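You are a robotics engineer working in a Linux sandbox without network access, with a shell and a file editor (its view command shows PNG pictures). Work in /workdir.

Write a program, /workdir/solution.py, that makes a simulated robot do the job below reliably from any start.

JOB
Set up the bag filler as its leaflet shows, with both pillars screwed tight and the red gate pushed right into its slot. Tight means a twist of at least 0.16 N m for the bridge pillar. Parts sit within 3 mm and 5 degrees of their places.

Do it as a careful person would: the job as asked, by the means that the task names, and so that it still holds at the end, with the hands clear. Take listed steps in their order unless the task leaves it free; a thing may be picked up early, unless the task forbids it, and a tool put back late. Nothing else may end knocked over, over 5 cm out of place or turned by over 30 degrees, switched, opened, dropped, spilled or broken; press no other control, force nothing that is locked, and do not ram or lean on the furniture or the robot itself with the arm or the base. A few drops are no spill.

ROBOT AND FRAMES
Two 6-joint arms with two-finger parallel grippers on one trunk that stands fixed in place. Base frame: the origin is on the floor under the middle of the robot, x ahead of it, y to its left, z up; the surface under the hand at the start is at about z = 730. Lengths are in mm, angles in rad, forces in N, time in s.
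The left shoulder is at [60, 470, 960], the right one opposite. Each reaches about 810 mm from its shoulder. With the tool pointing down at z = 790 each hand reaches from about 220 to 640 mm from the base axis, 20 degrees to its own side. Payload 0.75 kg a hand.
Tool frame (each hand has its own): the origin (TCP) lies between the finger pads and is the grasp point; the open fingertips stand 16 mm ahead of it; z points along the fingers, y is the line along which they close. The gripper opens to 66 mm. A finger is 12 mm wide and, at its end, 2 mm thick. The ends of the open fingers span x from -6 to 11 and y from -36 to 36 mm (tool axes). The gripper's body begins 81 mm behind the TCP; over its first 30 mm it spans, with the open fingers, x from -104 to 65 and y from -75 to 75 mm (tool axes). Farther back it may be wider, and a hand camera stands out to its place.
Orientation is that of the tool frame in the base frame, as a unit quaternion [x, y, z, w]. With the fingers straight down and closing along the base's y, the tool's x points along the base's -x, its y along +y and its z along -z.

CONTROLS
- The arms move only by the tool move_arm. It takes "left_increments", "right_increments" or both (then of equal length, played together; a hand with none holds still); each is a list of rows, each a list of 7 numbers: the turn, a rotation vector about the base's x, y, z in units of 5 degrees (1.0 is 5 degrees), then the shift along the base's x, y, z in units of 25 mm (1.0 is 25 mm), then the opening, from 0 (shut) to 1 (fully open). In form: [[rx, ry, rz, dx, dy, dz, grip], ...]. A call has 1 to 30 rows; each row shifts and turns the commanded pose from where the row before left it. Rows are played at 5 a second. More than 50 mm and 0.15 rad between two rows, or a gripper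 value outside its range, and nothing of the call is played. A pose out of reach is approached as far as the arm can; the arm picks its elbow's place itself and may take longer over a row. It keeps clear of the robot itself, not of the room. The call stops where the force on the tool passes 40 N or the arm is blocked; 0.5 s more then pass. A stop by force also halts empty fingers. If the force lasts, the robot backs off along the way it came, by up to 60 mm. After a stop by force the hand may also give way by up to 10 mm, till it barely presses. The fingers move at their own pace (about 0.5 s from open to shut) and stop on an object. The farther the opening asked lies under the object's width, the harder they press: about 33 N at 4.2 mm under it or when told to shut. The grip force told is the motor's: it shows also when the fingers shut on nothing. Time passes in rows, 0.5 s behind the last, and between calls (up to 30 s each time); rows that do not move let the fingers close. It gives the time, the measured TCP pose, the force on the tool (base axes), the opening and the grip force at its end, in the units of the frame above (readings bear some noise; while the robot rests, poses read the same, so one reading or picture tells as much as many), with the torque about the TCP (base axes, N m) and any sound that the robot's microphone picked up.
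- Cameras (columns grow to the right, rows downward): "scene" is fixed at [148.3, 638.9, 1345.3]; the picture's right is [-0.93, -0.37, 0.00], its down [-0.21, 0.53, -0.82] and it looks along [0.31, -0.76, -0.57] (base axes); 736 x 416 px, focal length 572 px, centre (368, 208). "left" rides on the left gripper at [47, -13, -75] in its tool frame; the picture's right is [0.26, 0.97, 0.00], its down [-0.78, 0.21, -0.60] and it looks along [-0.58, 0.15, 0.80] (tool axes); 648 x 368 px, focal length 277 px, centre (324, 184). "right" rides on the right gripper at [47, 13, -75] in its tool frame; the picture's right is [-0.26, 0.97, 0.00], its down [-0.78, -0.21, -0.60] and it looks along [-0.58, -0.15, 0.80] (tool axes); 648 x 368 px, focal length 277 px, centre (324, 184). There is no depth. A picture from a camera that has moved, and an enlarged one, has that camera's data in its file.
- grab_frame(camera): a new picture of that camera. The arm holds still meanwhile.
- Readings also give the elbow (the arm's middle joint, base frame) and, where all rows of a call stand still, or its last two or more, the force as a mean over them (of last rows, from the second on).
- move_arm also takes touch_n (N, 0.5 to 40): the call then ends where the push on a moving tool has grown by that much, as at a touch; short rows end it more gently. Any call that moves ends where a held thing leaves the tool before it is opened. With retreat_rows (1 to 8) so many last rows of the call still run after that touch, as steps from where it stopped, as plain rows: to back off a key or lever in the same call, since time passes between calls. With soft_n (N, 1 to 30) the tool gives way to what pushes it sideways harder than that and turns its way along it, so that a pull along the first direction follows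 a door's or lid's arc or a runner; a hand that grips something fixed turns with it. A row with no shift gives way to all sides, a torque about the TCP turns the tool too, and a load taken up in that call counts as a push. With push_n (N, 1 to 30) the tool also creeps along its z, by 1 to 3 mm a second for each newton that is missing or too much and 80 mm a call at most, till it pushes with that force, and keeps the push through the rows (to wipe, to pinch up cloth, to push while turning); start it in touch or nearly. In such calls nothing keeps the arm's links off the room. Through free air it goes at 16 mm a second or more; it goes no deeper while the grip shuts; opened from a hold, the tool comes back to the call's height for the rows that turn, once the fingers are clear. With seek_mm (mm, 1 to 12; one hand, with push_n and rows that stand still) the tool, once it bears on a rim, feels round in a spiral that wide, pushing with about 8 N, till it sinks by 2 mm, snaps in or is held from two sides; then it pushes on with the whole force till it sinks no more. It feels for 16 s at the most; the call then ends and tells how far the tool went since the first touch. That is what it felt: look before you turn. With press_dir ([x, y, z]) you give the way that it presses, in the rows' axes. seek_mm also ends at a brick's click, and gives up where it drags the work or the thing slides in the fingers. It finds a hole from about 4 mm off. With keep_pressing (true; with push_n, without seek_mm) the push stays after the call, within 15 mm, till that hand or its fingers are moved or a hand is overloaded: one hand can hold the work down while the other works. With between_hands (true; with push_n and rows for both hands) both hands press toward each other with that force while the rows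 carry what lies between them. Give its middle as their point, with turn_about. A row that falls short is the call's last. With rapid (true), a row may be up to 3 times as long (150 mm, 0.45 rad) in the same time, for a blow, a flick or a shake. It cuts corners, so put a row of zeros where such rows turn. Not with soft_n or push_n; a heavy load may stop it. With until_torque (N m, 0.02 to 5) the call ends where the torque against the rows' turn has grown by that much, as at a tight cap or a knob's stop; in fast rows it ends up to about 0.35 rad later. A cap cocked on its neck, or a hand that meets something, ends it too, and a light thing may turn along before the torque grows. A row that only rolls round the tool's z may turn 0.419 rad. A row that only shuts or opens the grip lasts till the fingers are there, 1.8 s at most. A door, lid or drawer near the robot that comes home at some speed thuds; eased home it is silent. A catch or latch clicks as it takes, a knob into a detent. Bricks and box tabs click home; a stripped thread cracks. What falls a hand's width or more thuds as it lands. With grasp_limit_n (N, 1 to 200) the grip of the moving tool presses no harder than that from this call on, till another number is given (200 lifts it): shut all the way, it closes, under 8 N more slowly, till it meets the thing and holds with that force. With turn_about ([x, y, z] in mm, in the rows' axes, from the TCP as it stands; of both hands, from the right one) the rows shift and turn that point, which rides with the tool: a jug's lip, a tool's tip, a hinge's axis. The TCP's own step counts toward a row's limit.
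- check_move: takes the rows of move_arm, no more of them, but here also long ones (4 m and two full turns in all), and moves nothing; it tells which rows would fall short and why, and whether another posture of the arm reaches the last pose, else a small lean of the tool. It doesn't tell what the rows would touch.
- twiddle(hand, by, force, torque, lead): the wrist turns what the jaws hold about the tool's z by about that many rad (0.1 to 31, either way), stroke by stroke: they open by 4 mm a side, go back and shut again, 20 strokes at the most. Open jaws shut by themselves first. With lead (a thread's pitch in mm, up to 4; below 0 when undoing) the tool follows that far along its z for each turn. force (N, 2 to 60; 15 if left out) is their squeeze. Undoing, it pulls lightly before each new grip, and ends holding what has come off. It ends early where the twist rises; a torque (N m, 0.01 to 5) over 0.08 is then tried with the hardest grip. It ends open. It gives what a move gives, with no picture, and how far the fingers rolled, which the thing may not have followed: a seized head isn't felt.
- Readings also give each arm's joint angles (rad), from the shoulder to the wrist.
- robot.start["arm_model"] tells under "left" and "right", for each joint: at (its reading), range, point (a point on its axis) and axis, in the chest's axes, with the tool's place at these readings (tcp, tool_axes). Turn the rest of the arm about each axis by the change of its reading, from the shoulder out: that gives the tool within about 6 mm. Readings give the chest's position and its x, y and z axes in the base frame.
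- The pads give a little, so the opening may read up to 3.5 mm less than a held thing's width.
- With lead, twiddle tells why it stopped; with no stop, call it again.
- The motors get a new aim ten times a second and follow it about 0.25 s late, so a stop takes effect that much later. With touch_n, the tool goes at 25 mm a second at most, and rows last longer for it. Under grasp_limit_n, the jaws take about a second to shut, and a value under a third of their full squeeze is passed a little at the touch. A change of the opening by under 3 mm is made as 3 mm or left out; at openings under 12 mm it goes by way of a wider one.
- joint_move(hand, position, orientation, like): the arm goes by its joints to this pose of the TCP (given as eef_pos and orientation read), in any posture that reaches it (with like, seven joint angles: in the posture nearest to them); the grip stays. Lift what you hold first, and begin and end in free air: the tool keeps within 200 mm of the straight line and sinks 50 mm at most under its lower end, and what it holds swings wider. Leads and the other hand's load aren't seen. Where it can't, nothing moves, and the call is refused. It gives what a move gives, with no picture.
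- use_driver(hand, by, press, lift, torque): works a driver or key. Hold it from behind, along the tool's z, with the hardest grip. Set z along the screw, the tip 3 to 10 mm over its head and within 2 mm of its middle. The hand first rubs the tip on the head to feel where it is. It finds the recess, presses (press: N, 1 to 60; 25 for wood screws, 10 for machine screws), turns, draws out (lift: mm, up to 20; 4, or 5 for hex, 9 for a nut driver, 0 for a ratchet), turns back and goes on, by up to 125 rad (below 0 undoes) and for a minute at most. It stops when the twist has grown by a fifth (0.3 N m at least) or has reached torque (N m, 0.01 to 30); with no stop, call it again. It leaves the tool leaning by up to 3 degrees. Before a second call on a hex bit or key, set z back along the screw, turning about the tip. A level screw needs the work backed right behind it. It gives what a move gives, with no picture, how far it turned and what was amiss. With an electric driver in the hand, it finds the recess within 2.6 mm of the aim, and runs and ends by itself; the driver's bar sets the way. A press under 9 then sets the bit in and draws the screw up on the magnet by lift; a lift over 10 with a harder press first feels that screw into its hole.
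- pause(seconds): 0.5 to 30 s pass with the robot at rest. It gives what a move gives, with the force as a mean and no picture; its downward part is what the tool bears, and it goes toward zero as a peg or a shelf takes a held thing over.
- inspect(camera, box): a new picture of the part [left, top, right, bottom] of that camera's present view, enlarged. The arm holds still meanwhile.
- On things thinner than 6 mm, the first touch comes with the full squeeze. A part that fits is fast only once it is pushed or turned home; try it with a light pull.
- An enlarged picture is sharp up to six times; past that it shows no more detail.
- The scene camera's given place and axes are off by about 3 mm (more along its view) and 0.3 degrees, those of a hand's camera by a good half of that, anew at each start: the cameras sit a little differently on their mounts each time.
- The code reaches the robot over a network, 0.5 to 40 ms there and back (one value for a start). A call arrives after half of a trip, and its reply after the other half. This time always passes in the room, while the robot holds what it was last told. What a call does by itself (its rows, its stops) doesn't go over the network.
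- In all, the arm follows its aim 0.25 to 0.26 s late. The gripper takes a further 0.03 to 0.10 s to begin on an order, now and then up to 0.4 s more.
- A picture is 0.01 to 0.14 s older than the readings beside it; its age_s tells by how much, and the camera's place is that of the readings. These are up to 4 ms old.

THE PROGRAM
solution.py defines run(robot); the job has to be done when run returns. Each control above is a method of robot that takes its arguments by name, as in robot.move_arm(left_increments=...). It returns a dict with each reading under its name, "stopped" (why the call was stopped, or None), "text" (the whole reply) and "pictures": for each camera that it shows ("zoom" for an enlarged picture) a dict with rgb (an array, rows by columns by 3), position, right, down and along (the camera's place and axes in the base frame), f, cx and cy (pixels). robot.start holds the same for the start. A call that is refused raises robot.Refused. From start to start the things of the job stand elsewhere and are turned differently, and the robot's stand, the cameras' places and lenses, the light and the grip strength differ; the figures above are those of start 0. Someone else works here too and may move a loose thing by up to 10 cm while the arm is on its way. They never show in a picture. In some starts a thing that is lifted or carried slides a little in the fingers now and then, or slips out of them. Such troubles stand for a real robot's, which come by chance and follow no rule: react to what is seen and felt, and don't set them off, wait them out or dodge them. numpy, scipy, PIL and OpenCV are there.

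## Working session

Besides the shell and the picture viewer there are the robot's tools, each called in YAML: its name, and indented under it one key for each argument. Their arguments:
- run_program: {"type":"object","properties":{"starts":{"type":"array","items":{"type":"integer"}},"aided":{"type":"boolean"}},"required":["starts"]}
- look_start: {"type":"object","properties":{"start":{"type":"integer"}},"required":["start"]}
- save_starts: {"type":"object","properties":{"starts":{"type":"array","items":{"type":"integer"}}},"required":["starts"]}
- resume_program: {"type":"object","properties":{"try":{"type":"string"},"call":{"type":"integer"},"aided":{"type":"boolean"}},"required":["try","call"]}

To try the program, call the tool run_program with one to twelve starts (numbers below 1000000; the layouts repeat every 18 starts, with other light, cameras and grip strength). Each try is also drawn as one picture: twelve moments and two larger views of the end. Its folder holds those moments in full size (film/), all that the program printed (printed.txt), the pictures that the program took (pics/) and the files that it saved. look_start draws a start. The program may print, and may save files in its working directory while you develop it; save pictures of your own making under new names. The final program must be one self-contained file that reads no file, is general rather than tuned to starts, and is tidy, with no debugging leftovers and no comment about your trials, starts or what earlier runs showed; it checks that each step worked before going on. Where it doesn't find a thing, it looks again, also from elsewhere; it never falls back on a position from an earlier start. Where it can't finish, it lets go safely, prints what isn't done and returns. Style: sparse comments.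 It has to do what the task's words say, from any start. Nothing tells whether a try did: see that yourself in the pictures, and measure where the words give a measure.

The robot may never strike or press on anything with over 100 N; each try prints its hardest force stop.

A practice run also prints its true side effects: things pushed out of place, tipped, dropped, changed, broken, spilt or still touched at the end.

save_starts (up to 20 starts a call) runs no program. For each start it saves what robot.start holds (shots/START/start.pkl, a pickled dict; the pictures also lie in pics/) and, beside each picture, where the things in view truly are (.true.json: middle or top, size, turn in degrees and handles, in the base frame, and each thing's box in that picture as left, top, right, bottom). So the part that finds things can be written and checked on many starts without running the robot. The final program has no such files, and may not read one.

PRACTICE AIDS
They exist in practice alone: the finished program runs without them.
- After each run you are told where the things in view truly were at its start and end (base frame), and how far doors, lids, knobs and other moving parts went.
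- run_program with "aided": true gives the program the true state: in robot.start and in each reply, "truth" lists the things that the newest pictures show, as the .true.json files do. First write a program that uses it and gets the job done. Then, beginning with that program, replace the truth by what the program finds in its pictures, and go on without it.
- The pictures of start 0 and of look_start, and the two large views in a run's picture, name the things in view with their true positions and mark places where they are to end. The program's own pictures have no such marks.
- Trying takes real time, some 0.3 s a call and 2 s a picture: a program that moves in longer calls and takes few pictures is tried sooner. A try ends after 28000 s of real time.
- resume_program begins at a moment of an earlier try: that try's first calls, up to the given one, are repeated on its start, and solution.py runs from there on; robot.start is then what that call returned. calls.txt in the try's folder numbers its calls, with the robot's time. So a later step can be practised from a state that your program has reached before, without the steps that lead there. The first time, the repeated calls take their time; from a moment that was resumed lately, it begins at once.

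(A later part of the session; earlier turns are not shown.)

View /workdir/runs/015_start3/film.png

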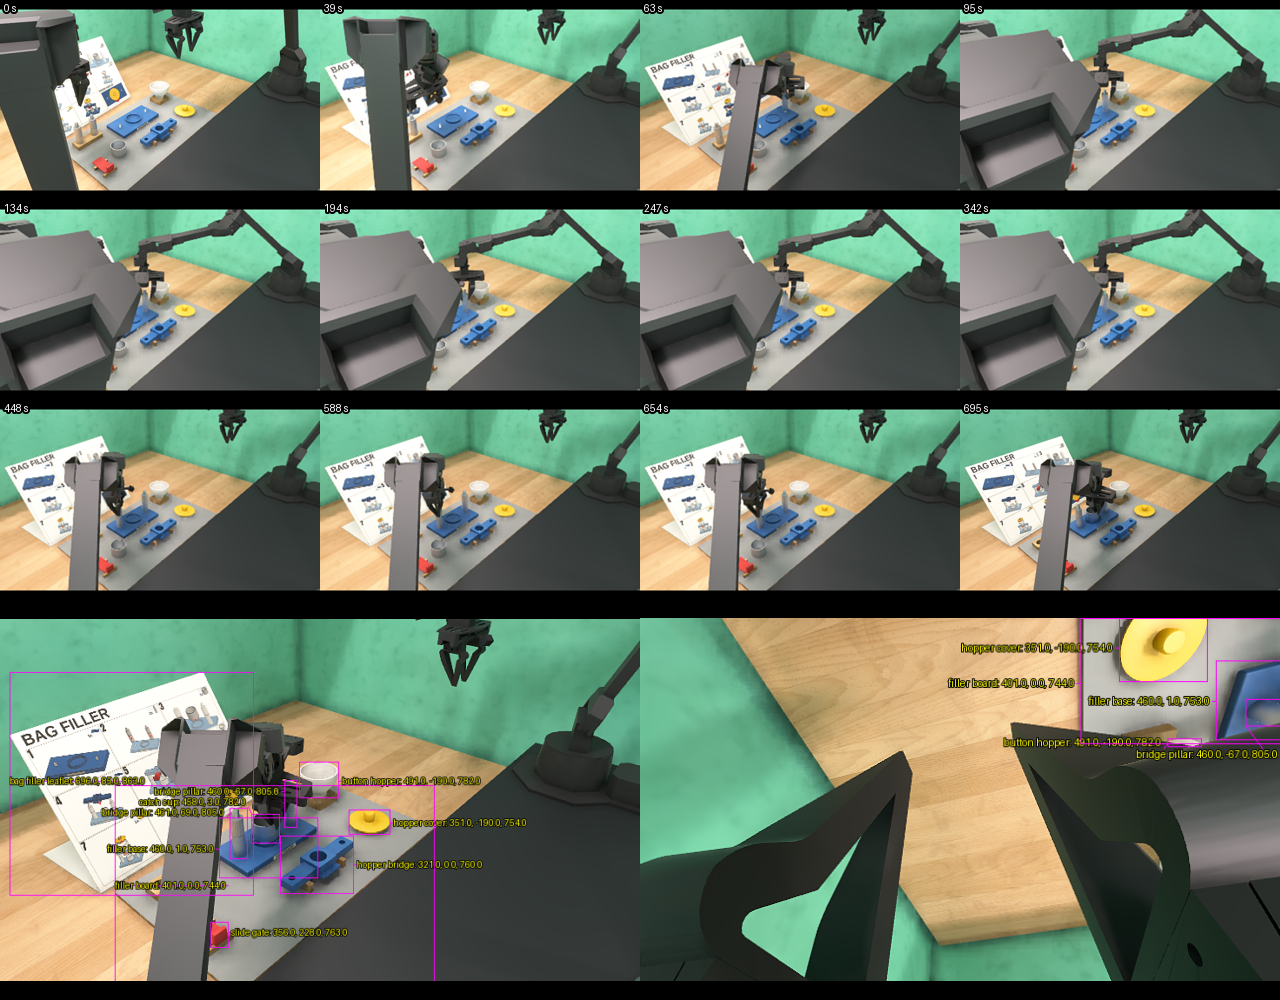

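```bash
cd /workdir && ls && wc -l vis.py arm.py plan.py job.py mon.py && cat vis.py
```

```text
__pycache__
arm.py
dev.py
ed.py
exp.py
f1.py
f2.py
f3.py
f4.py
fitgeo.py
geo.py
job.py
kin.py
last.sh
mon.py
mont.py
p1.py
par.json
pics
plan.py
runs
s1.py
shots
solution.py
start0
t1.py
t2.py
t3.py
t4.py
t5.py
t6.py
t7.py
tmp
vis.py
  447 vis.py
  228 arm.py
  191 plan.py
  346 job.py
   56 mon.py
 1268 total
import cv2
import numpy as np
from scipy.spatial.transform import Rotation

EX, EY, EZ = np.eye(3)


def unit(v):
    return v / (np.linalg.norm(v, axis=-1, keepdims=True) + 1e-12)


def rot(v):
    return cv2.Rodrigues(np.asarray(v, float))[0]


def rotvec(R):
    return Rotation.from_matrix(R).as_rotvec()


def pose(p=(0, 0, 0), R=None):
    T = np.eye(4)
    T[:3, 3] = p
    if R is not None:
        T[:3, :3] = R
    return T


def flat(x, y, z, yaw=0.0):
    return pose((x, y, z), rot(EZ * yaw))


def inv(T):
    return pose(-T[:3, :3].T @ T[:3, 3], T[:3, :3].T)


def apply(T, P):
    return np.asarray(P) @ T[:3, :3].T + T[:3, 3]


def nudge(T, d):
    """T shifted by d[:3] and turned by d[3:] about its own origin, in the outer axes."""
    return pose(T[:3, 3] + d[:3], rot(d[3:]) @ T[:3, :3])


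def gap(A, B):
    """The nudge that takes B to A."""
    return np.r_[A[:3, 3] - B[:3, 3], rotvec(A[:3, :3] @ B[:3, :3].T)]


def yaw_of(T):
    return np.arctan2(T[1, 0], T[0, 0])


BLUE, RED, YELLOW, WOOD, GREY, METAL, WHITE = range(7)
# Each colour is told from its surroundings by one mix of red, green and blue.
MIX = np.array([[-1, 0, 1], [1, -1, 0], [.5, .5, -1], [1, 0, -1], [-1, 0, 1], [.6, .6, .6], [.6, .6, .6]], float)


class Box:
    def __init__(self, colour, lo, hi, round_by=0.0, lower_edges=True):
        self.colour, self.round, self.lower_edges = colour, round_by, lower_edges
        self.lo, self.hi = np.array(lo, float), np.array(hi, float)

    def edges(self, eye, step):
        lo, hi = self.lo + self.round, self.hi - self.round
        out = []
        for a in range(3):
            b, c = (a + 1) % 3, (a + 2) % 3
            n = int(np.clip((hi[a] - lo[a]) / step, 2, 60))
            along = lo[a] + (hi[a] - lo[a]) * (np.arange(n) + .7) / (n + .4)
            for sb in (-1, 1):
                for sc in (-1, 1):
                    if not self.lower_edges and ((b == 2 and sb < 0) or (c == 2 and sc < 0)):
                        continue
                    P = np.zeros((n, 3))
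                    P[:, a], P[:, b], P[:, c] = along, (hi if sb > 0 else lo)[b], (hi if sc > 0 else lo)[c]
                    facing = int(sb * (eye[b] - P[0, b]) > self.round) + int(sc * (eye[c] - P[0, c]) > self.round)
                    if facing == 0 or (facing == 2 and self.round > .6):
                        continue
                    T = np.tile(np.eye(3)[a], (n, 1))
                    corner = sb * np.eye(3)[b] + sc * np.eye(3)[c]
                    N = unit(np.cross(T[0], P[0] - eye))
                    N = N * np.sign(N @ corner + 1e-9)
                    P += self.round * (N if facing == 1 else corner * .7)
                    out.append((P, T, np.tile(N, (n, 1)), np.full(n, facing == 1)))
        return out

    def hides(self, P, eye, shrink):
        d = eye - P
        d = np.where(np.abs(d) < 1e-9, 1e-9, d)
        shrink = shrink + (self.round * .45 if shrink > 0 else 0)
        t1, t2 = (self.lo + shrink - P) / d, (self.hi - shrink - P) / d
        return np.maximum(np.minimum(t1, t2).max(1), 0) < np.minimum(np.maximum(t1, t2).min(1), 1)

    def distance(self, P):
        d = np.maximum(self.lo - P, P - self.hi)
        return np.linalg.norm(np.maximum(d, 0), axis=1) + np.minimum(d.max(1), 0)


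class Lathe:
    """A turned solid: (radius, height) pairs from the bottom up, and further circles on its top."""

    def __init__(self, colour, profile, at=(0, 0), circles=(), smooth=(), solid=True):
        self.colour, self.profile, self.circles = colour, np.array(profile, float).reshape(-1, 2), circles
        self.at, self.smooth, self.solid = np.array([at[0], at[1], 0.0]), smooth, solid

    def edges(self, eye, step):
        eye = eye - self.at
        out = []

        def ring(r, z):
            n = int(np.clip(2 * np.pi * r / step, 12, 90))
            a = np.arange(n) * 2 * np.pi / n
            U = np.c_[np.cos(a), np.sin(a), 0 * a]
            return U, U * r + EZ * z, np.cross(EZ, U)

        for r, z in self.circles:
            U, P, T = ring(r, z)
            out.append((P + self.at, T, U, np.zeros(len(P), bool)))
        if not len(self.profile):
            return out
        d = np.diff(self.profile, axis=0)
        normals = np.vstack([[0, -1], unit(np.c_[d[:, 1], -d[:, 0]]), [0, 1]])
        for i, (r, z) in enumerate(self.profile):
            U, P, T = ring(r, z)
            n0, n1 = (U * n[0] + EZ * n[1] for n in normals[i:i + 2])
            facing = sum((((eye - P) * n).sum(1) > 0).astype(int) for n in (n0, n1))
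            keep = facing == 1 if i in self.smooth else facing > 0
            out.append((P[keep] + self.at, T[keep], (n0 + n1)[keep], facing[keep] == 1))
        for (r0, z0), (r1, z1), (nr, nz) in zip(self.profile, self.profile[1:], normals[1:]):
            c = (r0 * nr - (eye[2] - z0) * nz) / (nr * np.hypot(*eye[:2]) + 1e-9) if nr > .2 else 2
            n = int(np.hypot(r1 - r0, z1 - z0) / step + .5)
            if abs(c) < .98 and n:
                for a in np.arctan2(eye[1], eye[0]) + np.array([-1, 1]) * np.arccos(c):
                    u = np.array([np.cos(a), np.sin(a), 0])
                    A, B = u * r0 + EZ * z0, u * r1 + EZ * z1
                    P = A + np.outer((np.arange(n) + .5) / n, B - A)
                    out.append((P + self.at, np.tile(unit(B - A), (n, 1)), np.tile(u * nr + EZ * nz, (n, 1)), np.ones(n, bool)))
        return out

    def hides(self, P, eye, shrink):
        hit = np.zeros(len(P), bool)
        if not self.solid:
            return hit
        P, d = P - self.at, eye - P
        dz = np.where(np.abs(d[:, 2]) < 1e-9, 1e-9, d[:, 2])
        for (r0, z0), (r1, z1) in zip(self.profile, self.profile[1:]):
            if z1 - z0 < 1:
                continue
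            k = (r1 - r0) / (z1 - z0)
            ta, tb = (z0 + shrink - P[:, 2]) / dz, (z1 - shrink - P[:, 2]) / dz
            lo, hi = np.maximum(np.minimum(ta, tb), 0), np.minimum(np.maximum(ta, tb), 1)
            r, dr = r0 - shrink + k * (P[:, 2] - z0), k * dz
            a = (d[:, :2] ** 2).sum(1) - dr ** 2
            b = (P[:, :2] * d[:, :2]).sum(1) - r * dr
            c = (P[:, :2] ** 2).sum(1) - r ** 2
            for t in (lo, hi, np.clip(-b / np.where(np.abs(a) < 1e-9, 1e-9, a), lo, hi)):
                hit |= (lo < hi) & (a * t * t + 2 * b * t + c < 0)
        return hit

    def distance(self, P):
        if not len(self.profile):
            return np.full(len(P), 1e3)
        r, z = np.hypot(*(P - self.at)[:, :2].T), P[:, 2]
        best = np.full(len(P), 1e3)
        for (r0, z0), (r1, z1) in zip(self.profile, self.profile[1:]):
            if z1 > z0:
                side = (r - np.interp(z, (z0, z1), (r0, r1))) * (z1 - z0) / np.hypot(r1 - r0, z1 - z0)
                d = np.c_[side, np.maximum(z0 - z, z - z1)]
                best = np.minimum(best, np.linalg.norm(np.maximum(d, 0), axis=1) + np.minimum(d.max(1), 0))
        return best


class Thing:
    def __init__(self, name, shape, T=None):
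        self.name, self.shape, self.T = name, shape, T
        self.round = isinstance(shape[0], Lathe)

    def distance(self, P):
        P = apply(inv(self.T), P)
        return np.min([solid.distance(P) for solid in self.shape], axis=0)


class Picture:
    def __init__(self, data):
        self.rgb = np.asarray(data["rgb"]).astype(np.float32)
        self.f, self.centre = float(data["f"]), np.array([data["cx"], data["cy"]], float) - .5
        axes = np.array([data["right"], data["down"], data["along"]], float).T
        self.told = pose(data["position"], Rotation.from_matrix(axes).as_matrix())
        self.size = np.array(self.rgb.shape[1::-1])
        self.soft = cv2.GaussianBlur(self.rgb, (0, 0), .7)
        self.blocked = np.zeros(self.rgb.shape[:2], np.uint8)

    def project(self, C):
        return C[..., :2] / np.maximum(C[..., 2:], 1e-3) * self.f + self.centre

    def sample(self, image, uv):
        uv = uv.astype(np.float32)
        return cv2.remap(image, uv[..., 0], uv[..., 1], cv2.INTER_LINEAR, borderMode=cv2.BORDER_REPLICATE)


def outline(pic, cam, thing, others, spacing=5.0):
    """Points on those edges of a thing that the picture should show."""
    rel = inv(cam) @ thing.T
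    eye = inv(rel)[:3, 3]
    parts = []
    for k, solid in enumerate(thing.shape):
        if solid.colour is None:
            continue
        middle = (solid.lo + solid.hi) / 2 if isinstance(solid, Box) else solid.at + EZ * 20
        step = max(spacing * np.linalg.norm(eye - middle) / pic.f, .6)
        parts += [(*e, np.full(len(e[0]), solid.colour), np.full(len(e[0]), k)) for e in solid.edges(eye, step)]
    P, T, N, rim, colour, index = (np.concatenate(x) for x in zip(*parts))
    C = apply(rel, P)
    uv = pic.project(C)
    keep = (C[:, 2] > 15) & (uv > 3).all(1) & (uv < pic.size - 4).all(1)
    keep[keep] = pic.blocked[uv[keep, 1].astype(int), uv[keep, 0].astype(int)] == 0
    for other in [thing] + [o for o in others if o is not thing and o.T is not None]:
        to = inv(other.T) @ thing.T
        for solid in other.shape:
            if keep.any():
                keep[keep] = ~solid.hides(apply(to, P[keep]), apply(to, eye), .3)
    P, T, N, rim, colour, index, C, uv = (x[keep] for x in (P, T, N, rim, colour, index, C, uv))
    t = unit(pic.project(C + .1 * T @ rel[:3, :3].T) - uv)
    n = np.c_[t[:, 1], -t[:, 0]]
    n *= np.where(((pic.project(C + .1 * N @ rel[:3, :3].T) - uv) * n).sum(1) < 0, -1, 1)[:, None]
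    return dict(P=P, uv=uv, n=n, rim=rim, colour=colour, index=index)


def edge_strength(pic, E, offsets):
    """How much of an edge lies at each offset along each point's normal."""
    n = E["n"][:, None]
    t = n[..., ::-1] * [1, -1]
    at = E["uv"][:, None] + n * offsets[None, :, None]
    slope = sum(pic.sample(pic.soft, at + t * k - n * .75) - pic.sample(pic.soft, at + t * k + n * .75) for k in (-1.3, 0, 1.3)) / 3
    own = (slope * MIX[E["colour"]][:, None]).sum(2)
    any_edge = np.linalg.norm(slope, axis=2) * .6
    coloured = (E["colour"] < METAL)[:, None]
    return np.where(coloured & E["rim"][:, None], np.maximum(own, 0), any_edge)


def find_edges(pic, E, reach):
    """The offset of the likeliest edge from each point, and a weight for it."""
    if not len(E["uv"]):
        return np.zeros(0), np.zeros(0)
    step = .5 if reach < 7 else 1.0
    offsets = np.arange(-reach, reach + .01, step)
    S = edge_strength(pic, E, offsets)
    peak = np.zeros(S.shape, bool)
    peak[:, 1:-1] = (S[:, 1:-1] >= S[:, :-2]) & (S[:, 1:-1] > S[:, 2:])
    score = np.where(peak, S / (S + 12), 0) * np.exp(-(offsets / reach) ** 2)
    k = np.clip(score.argmax(1), 1, len(offsets) - 2)
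    i = np.arange(len(k))
    a, b, c = S[i, k - 1], S[i, k], S[i, k + 1]
    shift = offsets[k] + step * np.clip(.5 * (a - c) / np.minimum(a - 2 * b + c, -1e-6), -.5, .5)
    return shift, np.where(peak[i, k] & (b > 2.5), b * b / (b * b + 50), 0)


def pixel_slopes(pic, cam, W, n, about):
    """How far world points move along their normals in the picture per nudge about a point."""
    C = apply(inv(cam), W)
    g = np.c_[n, -(n * C[:, :2]).sum(1) / C[:, 2]] * (pic.f / C[:, 2:]) @ cam[:3, :3].T
    return np.c_[g, np.cross(W - about, g)]


BOARD_TOP, BASE_TOP, STUD_TOP, STUD_Y = 739.0, 16.0, 28.0, 68.0
SHAPES = dict(
    board=[Box(GREY, (-159.5, -269.5, -1), (159.5, 269.5, 0)), Box(WOOD, (80, 135, 0), (120, 235, 16)),
           Box(WOOD, (60, -220, 0), (120, -160, 20)),
           Box(WOOD, (-100, 40, 0), (-50, 50, 18), 1), Box(WOOD, (-100, -50, 0), (-50, -40, 18), 1),
           Box(WOOD, (-79, 203, 0), (-71, 253, 12), 1), Box(WOOD, (-34, 203, 0), (-26, 253, 12), 1)],
    base=[Box(BLUE, (-49.8, -94.8, 2.2), (49.8, 94.8, 16.2), 3), Lathe(BLUE, [(31, 16), (31, 23)], circles=[(27.6, 23)])]
    + [Lathe(METAL, [(4, 16), (4, 27), (3.1, 28)], at=(0, y), smooth=(1, 2)) for y in (-STUD_Y, STUD_Y)],
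    pillar=[Lathe(METAL, [(12, 0), (12, 47), (12.1, 48), (12.1, 82)], smooth=(2,)),
            Lathe(METAL, [(6, 82), (6, 95.8), (4.5, 99)], smooth=(1,))],
    cup=[Lathe(METAL, [(25.5, 0), (25.4, 38)], circles=[(23.4, 38)])],
    bridge=[Box(BLUE, (-15, -83, 16), (15, 83, 31)), Box(BLUE, (-23, -23, 16.2), (23, 23, 38)),
            Box(BLUE, (-33, -23, 16.2), (-22, 23, 20.7)), Lathe(BLUE, [], circles=[(15.5, 38)])]
    + [Lathe(BLUE, [], at=(0, y), circles=[(6.3, 31)]) for y in (-STUD_Y, STUD_Y)] + [Lathe(None, [(15, 0), (15, 16)])],
    gate=[Box(RED, (-29.5, -17, 0), (36.4, 17, 3)), Box(RED, (-37.4, -12, 0), (-29.4, 12, 24), 2.1)],
    hopper=[Lathe(WHITE, [(18, 12), (18, 20), (42, 52), (42, 70)], circles=[(39.1, 70)], smooth=(1, 2)),
            Lathe(None, [(15, 0), (15, 12)])],
    cover=[Lathe(YELLOW, [(43, 7), (43, 10)]), Lathe(YELLOW, [(10.8, 10), (11.7, 23), (11.5, 27), (9.9, 30)], smooth=(1, 2)),
           Lathe(None, [(38, 0), (38, 7)])])

# One finger as two convex pieces, in tool axes, with y counted outward from its pad.
FINGER = [np.array([(x, y, z) for x, z, ys in piece for y in ys], float) for piece in (
    [(10.5, 14, (0, 2.5)), (-1.5, 14, (0, 2.5)), (22, -44, (3.5, 20)), (-28, -44, (3.5, 20))],
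    [(21, -42, (4, 21)), (29, -49, (4, 23)), (30, -56, (4, 25)), (27, -63, (4, 26)), (22, -66, (4, 27)),
     (-28, -44, (4, 21)), (-33, -62, (4, 26))])]


def mask_fingers(pic, mount, width):
    for side in (-1, 1):
        for piece in FINGER:
            P = (piece + EY * width / 2) * [1, side, 1]
            hull = cv2.convexHull(pic.project(apply(inv(mount), P)).clip(-2e4, 2e4).astype(np.int32))
            cv2.fillConvexPoly(pic.blocked, hull, 1)
    grow = int(pic.f / 277 * 7) * 2 + 1
    pic.blocked = cv2.dilate(pic.blocked, np.ones((grow, grow), np.uint8))


def solve_robust(J, shift, weight, prior, pull, scale):
    x = np.zeros(J.shape[1])
    for _ in range(4):
        w = weight / (1 + ((shift - J @ x) / scale) ** 2) ** 2
        H = J.T @ (J * w[:, None])
        x = np.linalg.solve(H + prior, J.T @ (w * shift) + prior @ pull)
    return x, H


def slide_to_fit(pic, cam, things, others, reach):
    """Turns the camera so that the coloured outlines fall on the picture's edges."""
    Es = [outline(pic, cam, t, others, 9) for t in things]
    E = {k: np.concatenate([e[k] for e in Es]) for k in Es[0]}
    E = {k: v[E["rim"] & (E["colour"] < METAL)] for k, v in E.items()}
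    if len(E["uv"]) < 15:
        return cam
    span = int(reach * 1.5) + 12
    S = edge_strength(pic, E, np.arange(-span, span + 1.0))
    S = cv2.GaussianBlur((S / (S + 15)).astype(np.float32), (9, 1), 1.5)
    grid = np.arange(-reach, reach + 1, 2.0)
    moves = np.array([(u, v, a) for u in grid for v in grid for a in np.linspace(-1, 1, 9) * reach / 600])
    arm = E["uv"] - pic.centre
    ray = np.c_[arm / pic.f, np.ones(len(arm))]
    J = pixel_slopes(pic, np.eye(4), ray, E["n"], np.zeros(3))[:, 3:]
    turns = np.c_[-moves[:, 1] / pic.f, moves[:, 0] / pic.f, moves[:, 2]]
    k = np.clip(np.rint(J @ turns.T).astype(int) + span, 0, 2 * span)
    score = S[np.arange(len(S))[:, None], k].mean(0) * (1 - .1 * (moves[:, :2] ** 2).sum(1) / reach ** 2)
    return cam @ pose(R=rot(-turns[score.argmax()]))


def fit_camera(pics, cam, things, others, reaches, sigma, guess=None):
    """The camera's pose from things of known place, with the share of their edges that was found."""
    prior = np.diag(1 / np.repeat(sigma, 3) ** 2)
    guess = cam if guess is None else guess
    H, share, count = np.zeros((6, 6)), 0.0, 0
    for reach in reaches:
        rows = []
        for pic in pics:
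            for thing in things:
                E = outline(pic, cam, thing, others)
                rows.append((-pixel_slopes(pic, cam, apply(thing.T, E["P"]), E["n"], cam[:3, 3]), *find_edges(pic, E, reach)))
        J, shift, weight = (np.concatenate(x) for x in zip(*rows))
        if len(shift) < 10:
            break
        x, H = solve_robust(J, shift, weight * .3, prior, gap(guess, cam), reach / 3)
        cam = nudge(cam, x)
        good = (np.abs(shift - J @ x) < 1.2) & (weight > .2)
        share, count = good.mean(), good.sum()
    return cam, H, share, count


def fit_thing(views, thing, others, reaches, sigma, about=(0, 0, 0), guess=None):
    """Moves a thing onto its edges in (picture, camera pose) views. sigma is a covariance or six spreads."""
    prior = np.linalg.inv(sigma) if np.ndim(sigma) == 2 else np.diag(1 / np.array(sigma, float) ** 2)
    guess = (thing.T if guess is None else guess) @ pose(about)
    share, count = 0.0, 0
    for reach in reaches:
        T, rows = thing.T @ pose(about), []
        for pic, cam in views:
            E = outline(pic, cam, thing, others, 4)
            rows.append((pixel_slopes(pic, cam, apply(thing.T, E["P"]), E["n"], T[:3, 3]), *find_edges(pic, E, reach)))
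        J, shift, weight = (np.concatenate(x) for x in zip(*rows))
        if len(shift) < 6:
            return 0.0, 0
        x, _ = solve_robust(J, shift, weight * .3, prior, gap(guess, T), reach / 3)
        thing.T = nudge(T, x) @ pose(-np.asarray(about, float))
        good = (np.abs(shift - J @ x) < 1.2) & (weight > .2)
        share, count = good.mean(), good.sum()
    return share, count


# The lines of a finger's silhouette, in the same terms, with the number of points to take on each.
FINGER_LINES = [((-13.8, 3.53, -20.3), (-1, -.04, 15.08), 14), ((-1, -.04, 15.08), (8.7, .09, 15.33), 4),
                ((9.04, 3.07, 13.35), (15.5, 16.5, -18.24), 12)]


def fit_mount(pic, mount, width):
    """Where the camera truly sits on the hand, from the dark outline of the fingers."""
    ends = [(np.array(a), np.array(b), (k + 1) / (n + 1)) for a, b, n in FINGER_LINES for k in range(n)]
    P = np.array([(a + (b - a) * t + EY * width / 2) * [1, side, 1] for side in (-1, 1) for a, b, t in ends])
    T = np.array([(b - a) * [1, side, 1] for side in (-1, 1) for a, b, t in ends])
    sides = np.repeat([-1, 1], len(ends))[:, None]
    grey, told = pic.soft.mean(2), mount
    prior = np.diag(1 / np.repeat([1.7, .003], 3) ** 2)
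    for reach in (14, 9, 5, 3, 2):
        uv = pic.project(apply(inv(mount), P))
        n = unit(pic.project(apply(inv(mount), P + T * .01)) - uv)[:, ::-1] * [1, -1] * sides
        offsets = np.arange(-reach, reach + .01, .25)
        out, near, inner = (pic.sample(grey, uv[:, None] + n[:, None] * (offsets + k)[:, None]) for k in (.75, -.75, -2.5))
        S = (out - near) * (inner < 120)
        x, _ = solve_robust(-pixel_slopes(pic, mount, P, n, mount[:3, 3]), offsets[S.argmax(1)], (S.max(1) > 10) * 2.0,
                            prior, gap(told, mount), reach / 3)
        mount = nudge(mount, x)
    return mount if np.mean((np.abs(offsets[S.argmax(1)]) < 1) & (S.max(1) > 10)) > .6 else None


TINTS = {BLUE: (-1, 0, 1), RED: (1, -1, 0), YELLOW: (0, 1, -1)}
# The height within each thing at which its footprint is the easiest to spot from above.
LEVELS = dict(base=12, pillar=81, cup=37, bridge=25, gate=1.5, hopper=69, cover=8.5)


def likely_places(views, thing, floor, others, count, step=2.0):
    """Matches a thing's footprint against the pictures, warped to a view from above."""
    level, colour = LEVELS[thing.name], thing.shape[0].colour
    X, Y = np.meshgrid(np.arange(140, 720, step), np.arange(-540, 440, step))
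    W = np.dstack([X, Y, np.full(X.shape, floor + level)])

    def streaks(image):
        g = np.dstack([cv2.Sobel(image, cv2.CV_32F, *d) / 8 for d in ((1, 0), (0, 1))]) @ np.array([1, 1j])
        return g * g / (np.abs(g) ** 2 + 9)

    total, cover = np.zeros(X.shape, complex), np.full(X.shape, .3)
    for pic, cam in views:
        C = apply(inv(cam), W)
        uv = pic.project(C)
        seen = (C[..., 2] > 20) & (uv > 3).all(2) & (uv < pic.size - 4).all(2) & (pic.sample(pic.blocked, uv) == 0)
        rgb = pic.sample(pic.soft, uv)
        total += seen * (np.clip(rgb @ TINTS[colour] / (rgb.mean(2) + 20), 0, 1) if colour in TINTS else streaks(rgb.mean(2)))
        cover += seen
    taken = np.zeros(X.shape, bool)
    for other in others:
        if other.T is not None and other.name in LEVELS and other is not thing:
            at = np.dstack([X, Y, np.full(X.shape, other.T[2, 3] + LEVELS[other.name])])
            taken |= other.distance(at.reshape(-1, 3)).reshape(X.shape) < 4
    image = total / cover * ~taken
    span = np.arange(-120, 121, step) if not thing.round else np.arange(-60, 61, step)
    patch = np.dstack([*np.meshgrid(span, span), np.full((len(span),) * 2, level)])
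    yaws = [0.0] if thing.round else np.radians(np.arange(-90, 90, 7.5))
    scores = []
    for yaw in yaws:
        d = Thing("", thing.shape, flat(0, 0, 0, yaw)).distance(patch.reshape(-1, 3)).reshape(patch.shape[:2])
        if colour in TINTS:
            inside, around = d <= 0, (d > 4) & (d < 14)
            kernel = inside / inside.sum() - .7 * around / around.sum()
        else:
            kernel = np.conj(streaks(cv2.GaussianBlur((d <= 0) * np.float32(20), (0, 0), .7)))
        scores.append(cv2.filter2D(image.real, -1, kernel.real + 0.0, borderType=cv2.BORDER_CONSTANT)
                      - cv2.filter2D(image.imag, -1, kernel.imag + 0.0, borderType=cv2.BORDER_CONSTANT))
    best, turn = np.where(taken, -1, np.max(scores, axis=0)), np.argmax(scores, axis=0)
    places = []
    for _ in range(count):
        k = np.unravel_index(best.argmax(), best.shape)
        places += [flat(X[k], Y[k], floor, yaws[turn[k]] + half) for half in ([0] if thing.round else [0, np.pi])]
        best[np.hypot(X - X[k], Y - Y[k]) < 25] = -1
    return places
```

```bash
cd /workdir && cat arm.py
```

```text
from vis import *
from scipy.linalg import block_diag

DOWN = np.diag([-1.0, 1.0, -1.0])
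FULL_OPEN, REACH = 66.0, 592.0
RIPPLE = np.repeat([.25, .0012], 3)


def aim(azimuth, tilt, roll=0.0):
    """Fingers leaning out from straight down toward an azimuth; the camera rides on the low side."""
    return rot(EZ * azimuth) @ rot(-EY * tilt) @ DOWN @ rot(EZ * roll)


def between(A, B, mm=20.0, rad=.1, about=(0, 0, 0)):
    """Poses from A (left out) to B, along which the given point of the tool goes straight."""
    A, B = A @ pose(about), B @ pose(about)
    d = gap(B, A)
    n = int(max(np.linalg.norm(d[:3]) / mm, np.linalg.norm(d[3:]) / rad)) + 1
    return [nudge(A, d * (k + 1) / n) @ pose(-np.asarray(about, float)) for k in range(n)]


class Trouble(Exception):
    pass


class Arm:
    """One arm, steered by the pose its hand truly has, which its own camera teaches it."""

    def __init__(self, robot, side):
        self.robot, self.side = robot, side
        self.sign = 1 if side == "left" else -1
        start, model = robot.start, robot.start["arm_model"][side]
        points = np.array(model["point"])
        self.shoulder = points[1] + start["chest position"]
        self.upper, self.fore = np.linalg.norm(points[3] - points[1]), np.linalg.norm(points[5] - points[3])
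        self.hand = np.linalg.norm(model["tcp"] - points[5])
        self.crook = np.arcsin(np.hypot(*(points[3] - points[1])[:2]) / self.upper) * np.sign(
            (points[3] - points[1])[:2] @ (points[5] - points[1])[:2]) - model["at"][1]
        self.mirror = np.array([-self.sign, 1, 1, -self.sign, 1, -self.sign])
        self.limits = np.array(model["range"])[[0, 1, 3, 4, 5, 6]]
        self.read(start)
        self.mount = inv(self.told) @ Picture(start["pictures"][side]).told
        self.calibrated = False
        self.bias, self.way = np.zeros(6), np.zeros(6)
        self.order = self.forward(self.q + self.friction(self.q)[0])
        self.grip = self.width / FULL_OPEN
        self.sights, self.trend, self.ripples, self.epoch = [], None, None, 0
        self.offset = np.zeros(6)
        self.held = self.hold = self.first_hold = None

    def chain(self, q):
        R0 = rot(EZ * q[0])
        R1 = R0 @ rot(EY * (q[1] + q[2]))
        R2 = R1 @ rot(EZ * q[3])
        R = R2 @ rot(EY * q[4]) @ rot(EZ * q[5])
        elbow = self.shoulder + R0 @ rot(EY * (q[1] + self.crook))[:, 2] * self.upper
        wrist = elbow + R1[:, 2] * self.fore
        axes = np.array([EZ, R0[:, 1], R0[:, 1], R1[:, 2], R2[:, 1], R[:, 2]])
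        return pose(wrist + R[:, 2] * self.hand, R), axes, np.array([self.shoulder] * 2 + [elbow] + [wrist] * 3)

    def forward(self, q):
        return self.chain(q)[0]

    def jacobian(self, q):
        T, axes, points = self.chain(q)
        return np.vstack([np.cross(axes, T[:3, 3] - points).T, axes.T])

    def joints(self, T, reach=605.0):
        """Joint angles with the elbow up and the wrist bent down, or None."""
        w = T[:3, 3] - T[:3, 2] * self.hand - self.shoulder
        d = np.linalg.norm(w)
        if not 200 < d < reach:
            return None
        lift = np.arctan2(np.hypot(*w[:2]), w[2]) - np.arccos((self.upper ** 2 + d * d - self.fore ** 2) / (2 * self.upper * d))
        bend = np.pi - np.arccos((self.upper ** 2 + self.fore ** 2 - d * d) / (2 * self.upper * self.fore))
        waist = np.arctan2(w[1], w[0])
        M = (rot(EZ * waist) @ rot(EY * (lift + bend))).T @ T[:3, :3]
        return np.array([waist, lift - self.crook, bend + self.crook,
                         np.arctan2(M[1, 2], M[0, 2]), np.arccos(np.clip(M[2, 2], -1, 1)), np.arctan2(M[2, 1], -M[2, 0])])

    def friction(self, q):
        """By how much each joint hangs behind its order, and the dead band around that."""
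        out = self.upper * np.sin(q[1] + self.crook) + self.fore * np.sin(q[1] + q[2])
        return np.array([0, -.041 * out, -7, 0, 0, 0]) / 1e3, np.array([1.8, .029 * out, 6.5, 2.8, 2.8, 2.5]) / 1e3

    def read(self, reply):
        self.told = pose(reply[self.side + "_eef_pos"], Rotation.from_quat(reply[self.side + "_orientation"]).as_matrix())
        q = self.joints(self.told)
        self.q = np.array(reply[self.side + "_joint angles"])[[0, 1, 3, 4, 5, 6]] * self.mirror if q is None else q
        self.width, self.squeeze = reply[self.side + "_grip_width"], reply[self.side + "_gripper_force"]
        self.force, self.moment = np.array(reply[self.side + "_force"]), np.array(reply[self.side + "_moment"])

    def traits(self, q):
        T, J = self.forward(q), self.jacobian(q)
        own = np.kron(np.eye(2), T[:3, :3])
        swivel = np.r_[np.cross(EZ, T[:3, 3] - EX * 450), EZ]
        return np.c_[J * .02, own * [1, 1, 1, .03, .03, .03], np.diag([6, 6, 3, .003, .003, .003]), swivel * .015,
                     (J * J[2] / 500)[:, 1:5] * .01]

    def nearness(self, q, epoch):
        qs, epochs = (np.array([s[k] for s in self.sights]) for k in ("q", "epoch"))
        return np.exp(-(((qs - q) / [.3, .3, .4, .6, .6, 1]) ** 2).sum(1) / 2) * (1 + 2 * (epochs == epoch))

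    def learn(self, true, information):
        """Takes in the pose that the hand was seen to have."""
        noise = np.linalg.inv(information + np.diag([1e-3] * 3 + [10.0] * 3)) + np.diag([.12] * 3 + [.0006] * 3) ** 2
        sight = dict(q=self.q, epoch=self.epoch, traits=self.traits(self.q), error=gap(true, self.told), noise=noise)
        self.sights = self.sights[:4] + self.sights[4:][-55:] + [sight]
        F = np.vstack([s["traits"] for s in self.sights])
        K = F @ F.T + np.kron([self.nearness(s["q"], s["epoch"]) for s in self.sights], np.diag(RIPPLE ** 2))
        weights = np.linalg.solve(K + block_diag(*(s["noise"] for s in self.sights)), np.concatenate([s["error"] for s in self.sights]))
        self.trend, self.ripples = F.T @ weights, weights.reshape(-1, 6) * RIPPLE ** 2
        self.offset = np.mean([s["error"] for s in self.sights], axis=0)

    def error(self, q):
        """How far the hand truly is from where these joint angles put it."""
        return self.traits(q) @ self.trend + self.nearness(q, self.epoch) @ self.ripples if self.sights else np.zeros(6)

    @property
    def pose(self):
        return nudge(self.told, self.error(self.q))

    def joints_for(self, T):
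        q = self.joints(T, 604) if self.joints(T, 604) is not None else self.q
        for _ in range(2):
            q = self.joints(nudge(T, -self.error(q)), 604)
            if q is None:
                raise Trouble("a pose is out of the %s arm's reach" % self.side)
        return q

    def play(self, orders, grips=None, **options):
        """Sends the arm through these ordered poses."""
        grips = [self.grip] * len(orders) if grips is None else grips
        rows, last = [], self.order
        for T, grip in zip(orders, grips):
            for step in between(last, T, 48, .145):
                d = gap(step, last)
                rows.append((step, [*(d[3:] / np.radians(5)), *(d[:3] / 25), grip]))
                last = step
        for k in range(0, len(rows), 30):
            part = rows[k:k + 30]
            reply = self.robot.move_arm(**{self.side + "_increments": [[float(v) for v in r[1]] for r in part]}, **options)
            self.read(reply)
            self.order, self.grip = part[-1][0], part[-1][1][6]
            if reply["stopped"]:
                self.order, self.way = self.told, np.zeros(6)
                break
        return reply

    def order_for(self, q, way):
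        hang, band = self.friction(q)
        return self.forward(q + hang + self.bias + way * band)

    def trace(self, qs, start=None):
        """Orders that lead each joint along its angles, with the dead band taken up ahead of it."""
        last = self.q if start is None else start
        orders = []
        for q in qs:
            way = np.clip(self.way + (q - last) / .001, -1, 1)
            if not orders and np.abs(way - self.way)[1:3].max() > .7:
                orders.append(self.order_for(last, way * .8))
            orders.append(self.order_for(q, way))
            self.way, last = way, q
        return orders

    def follow(self, path, free=True, **options):
        return self.run([self.joints_for(T) for T in path], free, **options)

    def run(self, qs, free=True, **options):
        before = self.q
        reply = self.play(self.trace(qs), **options)
        if free and not reply["stopped"]:
            moved = (np.abs(self.q - before) > .003) & (np.abs(self.way) > .9)
            self.bias += np.where(moved, .5 * np.clip(qs[-1] - self.q, -.02, .02), 0)
        return reply

    def settle(self, T, point=(0, 0, 0), mm=.6, rad=.008, care=(1, 1, 1), tries=10):
        """Small corrections till the given point of the tool is at its place; gives the miss."""
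        for k in range(tries + 1):
            miss = gap(T @ pose(point), self.pose @ pose(point))
            if k == tries or (np.linalg.norm(miss[:3] * care) < mm and np.linalg.norm(miss[3:]) < rad):
                return miss
            J = self.jacobian(self.q)
            J[:3] += np.cross(J[3:].T, self.told[:3, :3] @ point).T
            scale = np.r_[care, 70, 70, 70.0]
            A = J * scale[:, None]
            dq = np.linalg.solve(A.T @ A + np.diag([150, 250, 150, 25, 25, 10.0]) ** 2, A.T @ (miss * scale))
            want = self.joints_for(T) - self.q
            dq = np.where(np.abs(want).max() > .012, want, dq)
            before, ordered = self.q, self.joints(self.order)
            hang, band = self.friction(self.q)
            way = np.clip(dq / .0007, -1, 1)
            edge = self.q + hang + self.bias + np.sign(dq) * band * .9
            slack = np.maximum((edge - ordered) * np.sign(dq), 0) * (np.abs(way) > .99)
            self.play([self.forward(ordered + dq + np.sign(dq) * slack)])
            self.way = np.where(np.abs(way) > .99, way, self.way)
            moved = (self.q - before) * np.sign(dq) > .002
            self.bias += np.where(moved, .4 * (self.joints(self.order) - self.q - hang - self.bias - np.sign(dq) * band), 0)

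    def relax(self):
        """Takes the strain out of the joints without moving them."""
        self.way = np.zeros(6)
        self.play([self.order_for(self.q, self.way)])

    def go(self, T, mm=20.0, rad=.1):
        return self.follow(between(self.pose, T, mm, rad))

    def set_grip(self, width, **options):
        self.epoch += 1
        return self.play([self.order], [float(np.clip(width / FULL_OPEN, 0, 1))], **options)

    def sync(self):
        """Makes the robot's ordered pose known again. In free air only."""
        quat = Rotation.from_matrix(self.order[:3, :3]).as_quat()
        like = np.insert(self.q * self.mirror, 2, 0)
        self.read(self.robot.joint_move(hand=self.side, position=self.order[:3, 3].tolist(), orientation=quat.tolist(), like=like.tolist()))
        self.bias = np.zeros(6)

    def picture(self, box=None):
        data = (self.robot.grab_frame(camera=self.side)["pictures"][self.side] if box is None
                else self.robot.inspect(camera=self.side, box=box)["pictures"]["zoom"])
        pic = Picture(data)
        if not self.calibrated:
            mount = fit_mount(pic, self.mount, self.width)
            if mount is not None:
                self.mount, self.calibrated = mount, True
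        mask_fingers(pic, self.mount, self.width)
        return pic
```

```bash
cd /workdir && cat plan.py
```

```text
from arm import *
from collections import namedtuple
from functools import lru_cache

PAD = np.array([2.0, 0.0, 8.0])
LIFT = 45.0
Grip = namedtuple("Grip", "point heading width opening")
Stage = namedtuple("Stage", "cost arm grip tool pick place")
GRIPS = dict(pillar=[Grip((0, 0, 62), 0, 24, 44)],
             cup=[Grip((0, 0, 28), 0, 51, 66)] + [Grip((0, side * 24.4, 31), 0, 2, 16) for side in (-1, 1)],
             bridge=[Grip((0, 0, 34), side * np.pi / 2, 46, 64) for side in (-1, 1)],
             gate=[Grip((-33.4, 0, 16), 0, 24, 42)],
             hopper=[Grip((0, side * 40.5, 62), 0, 3, 20) for side in (-1, 1)], cover=[Grip((0, 0, 22.5), 0, 23, 44)])
HAND = [Box(None, (-33, -76, -108), (33, 76, -79)), Box(None, (33, -28, -100), (66, 28, -70)),
        Box(None, (-112, -28, -150), (-33, 28, -92)), Box(None, (-42, -35, -235), (42, 35, -108))]


def grid(lo, hi, step):
    axes = [np.linspace(a, b, int((b - a) / step) + 2) for a, b in zip(lo, hi)]
    return np.stack(np.meshgrid(*axes), -1).reshape(-1, len(axes))


@lru_cache(None)
def hand_points(opening):
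    points = [P[box.distance(P) > -.1] for box, step in zip(HAND, (11, 11, 16, 24)) for P in [grid(box.lo, box.hi, step)]]
    for z in np.r_[np.arange(-80, -10, 10), np.arange(-14, 17, 6)]:
        lo = np.interp(z, (-62, -44, 0, 16), (-33, -28, -7, -6)), 0
        hi = np.interp(z, (-52, -44, 16), (31, 23, 11)), np.interp(z, (-66, -44, -18, 16), (27, 22, 17, 3))
        P = np.insert(grid(lo, hi, 12), 2, z, axis=1) + EY * opening / 2
        points += [P, P * [1, -1, 1]]
    return np.vstack(points)


@lru_cache(None)
def part_points(name):
    P = grid((-46, -86, 0), (46, 86, 100), 5)
    return P[np.abs(Thing(name, SHAPES[name], np.eye(4)).distance(P)) < 1.8][::2]


def clearance(P, things):
    P = P[P[:, 2] < BOARD_TOP + 290]
    best = 50.0
    for thing in things:
        near = P if thing.name not in LEVELS else P[np.linalg.norm(P - thing.T[:3, 3] - EZ * 35, axis=1) < 125 + best]
        if len(near):
            best = min(best, thing.distance(near).min())
    return best


def tool_on(grip, tilt):
    """The tool's pose in the frame of the part that it grips."""
    return pose(grip.point, aim(grip.heading, tilt)) @ pose(-PAD)


def raised(T, by):
    return pose(EZ * by) @ T


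def strain(arm, T):
    """How awkward a pose, and the way straight up from it, is for an arm; inf if out of reach."""
    T = nudge(T, -arm.offset)
    stretch = np.linalg.norm(raised(T, LIFT)[:3, 3] - T[:3, 2] * arm.hand - arm.shoulder)
    q = arm.joints(T) if stretch < REACH else None
    if q is None or q[4] < .4 or (q < arm.limits[:, 0] + .2).any() or (q > arm.limits[:, 1] - .2).any():
        return np.inf
    return (max(stretch - 570, 0) / 25) ** 2 + .5 * q[3] ** 2 + .15 * q[5] ** 2


def crowding(T, opening, things):
    room = min(clearance(apply(raised(T, by), hand_points(opening)), things) for by in (0, LIFT * .6))
    return (max(11 - room, 0) / 5) ** 2 if room > 3.5 else np.inf


def best_turn(arm, T, thing, grip, tool, things, bound):
    """The easiest way for an arm to be at a part; round ones can be taken from any side."""
    options = [T @ flat(0, 0, 0, a) for a in (np.radians(np.arange(0, 360, 12)) if thing.round else [0])]
    best = bound, None
    for cost, k in sorted((strain(arm, option @ tool), k) for k, option in enumerate(options)):
        if cost >= best[0]:
            break
        cost += crowding(options[k] @ tool, grip.opening, things)
        if cost < best[0]:
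            best = cost, options[k]
    return best


def plan_stage(arms, thing, start, end, things, bound=14.0):
    """The best arm and grip to carry a part from one pose to another without letting go."""
    best = Stage(bound, *[None] * 5)
    for tilt in np.radians(np.arange(0, 43, 6)):
        lean = (tilt / .42) ** 2
        for arm in arms:
            for grip in GRIPS[thing.name]:
                tool = tool_on(grip, tilt)
                first, place = best_turn(arm, end, thing, grip, tool, things, best.cost - lean)
                if place is not None:
                    second, pick = best_turn(arm, start, thing, grip, tool, things, best.cost - lean - first)
                    if pick is not None:
                        best = Stage(lean + first + second, arm, grip, tool, pick, place)
    return best if best.arm else None


def free_spots(thing, board, things):
    """Poses in which a part can be set down on the board."""
    if thing.name == "bridge":
        return [board.T @ flat(-75, 0, 2)]
    if thing.name == "hopper":
        return [board.T @ flat(90, -190, 8)]
    outline_ = part_points(thing.name)[::3] * [1, 1, 0] + EZ * 19
    spots = [board.T @ flat(x, y, 0) for x, y in grid((-115, -225), (115, 225), 20)]
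    return [T for T in spots if clearance(apply(T, outline_), things) > 18.5]


def plan_move(arms, thing, end, board, things):
    """One stage, or two with the part set down between them."""
    direct = plan_stage(arms, thing, thing.T, end, things)
    best = (direct.cost, [direct]) if direct else (24.0, None)
    if best[0] > 3.5:
        spots = sorted(free_spots(thing, board, things),
                       key=lambda T: max(np.linalg.norm((T[:3, 3] - arm.shoulder)[:2]) for arm in arms))
        tried = []
        for spot in spots:
            if len(tried) < 8 and all(np.linalg.norm(spot[:3, 3] - other) > 35 for other in tried):
                tried.append(spot[:3, 3])
                second = plan_stage(arms, thing, spot, end, things, best[0] - 3)
                first = second and plan_stage(arms, thing, thing.T, spot, things, best[0] - 3 - second.cost)
                if first:
                    best = first.cost + second.cost + 3, [first, second]
    return best


def plan_strokes(arms, seat, things):
    """The arm, the lean and the range of headings with which to screw a pillar down."""
    grip, best = GRIPS["pillar"][0], (np.inf,)
    for tilt in np.radians(np.arange(0, 43, 4)):
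        tool = tool_on(grip, tilt)
        for arm in arms:
            outward = np.arctan2(*(seat[:3, 3] - arm.shoulder)[1::-1]) - yaw_of(seat)
            headings = outward + np.radians(np.arange(85, -86, -10))
            poses = [seat @ flat(0, 0, 0, a) @ tool for a in headings]
            if (tilt / .3) ** 2 >= best[0]:
                continue
            costs = [strain(arm, T) for T in poses]
            costs = [c + crowding(T, 40, things) if c < np.inf else c for c, T in zip(costs, poses)]
            for i in range(len(poses)):
                for j in range(i + 4, len(poses)):
                    sweep = headings[i] - headings[j]
                    cost = (tilt / .3) ** 2 + max(costs[i:j + 1]) + 4 / sweep + sweep * np.sin(tilt)
                    if cost < best[0]:
                        best = cost, arm, tool, headings[i], sweep
    if len(best) == 1:
        raise Trouble("no arm can turn the pillar")
    return best[1:]


def in_reach(arm, T, reach=REACH - 6):
    """The pose, drawn in toward the shoulder if it has to be."""
    w = T[:3, 3] - arm.offset[:3] - rot(-arm.offset[3:]) @ T[:3, 2] * arm.hand - arm.shoulder
    spare = np.sqrt(max(reach ** 2 - w[2] ** 2, 1)) / np.hypot(*w[:2]) - 1
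    return pose(w * [1, 1, 0] * min(spare, 0)) @ T


def plan_route(arm, goal, things):
    """Joint angles up, across and down to a pose, as low as leaves room."""
    start = arm.pose
    points = hand_points(int(arm.width))
    if arm.held:
        points = np.vstack([points, apply(arm.hold, part_points(arm.held.name))])
    ends = [(T[:3, 3], clearance(apply(T, points), things)) for T in (start, goal)]
    best = -np.inf, None
    for z in min(start[2, 3], goal[2, 3]) + np.arange(0, 300, 25):
        corners = [start] + [in_reach(arm, raised(T, z - T[2, 3])) if z > T[2, 3] + 1 else T for T in (start, goal)] + [goal]
        qs, poses = [], []
        for k, (A, B) in enumerate(zip(corners, corners[1:])):
            if k == 1:
                qa, qb = arm.joints_for(A), arm.joints_for(B)
                n = int(max(np.linalg.norm(A[:3, 3] - B[:3, 3]) / 22, np.abs(qb - qa).max() / .11)) + 1
                leg = [qa + (qb - qa) * (1 - np.cos(np.pi * (i + 1) / (n + 1))) / (1 - np.cos(np.pi * n / (n + 1))) for i in range(n)]
            else:
                leg = [arm.joints_for(T) for T in between(A, B, 16)] if A is not B else []
            qs += leg
        poses = [nudge(arm.forward(q), arm.error(q)) for q in qs]
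        spare = min(clearance(apply(T, points), things)
                    - min(18, *(room - 2 + .1 * np.linalg.norm(T[:3, 3] - at) for at, room in ends)) for T in poses)
        if spare > best[0] + .5:
            best = spare, qs
        if spare >= 0:
            break
    if best[0] < -10:
        raise Trouble("the %s arm has no free way" % arm.side)
    return best[1]
```

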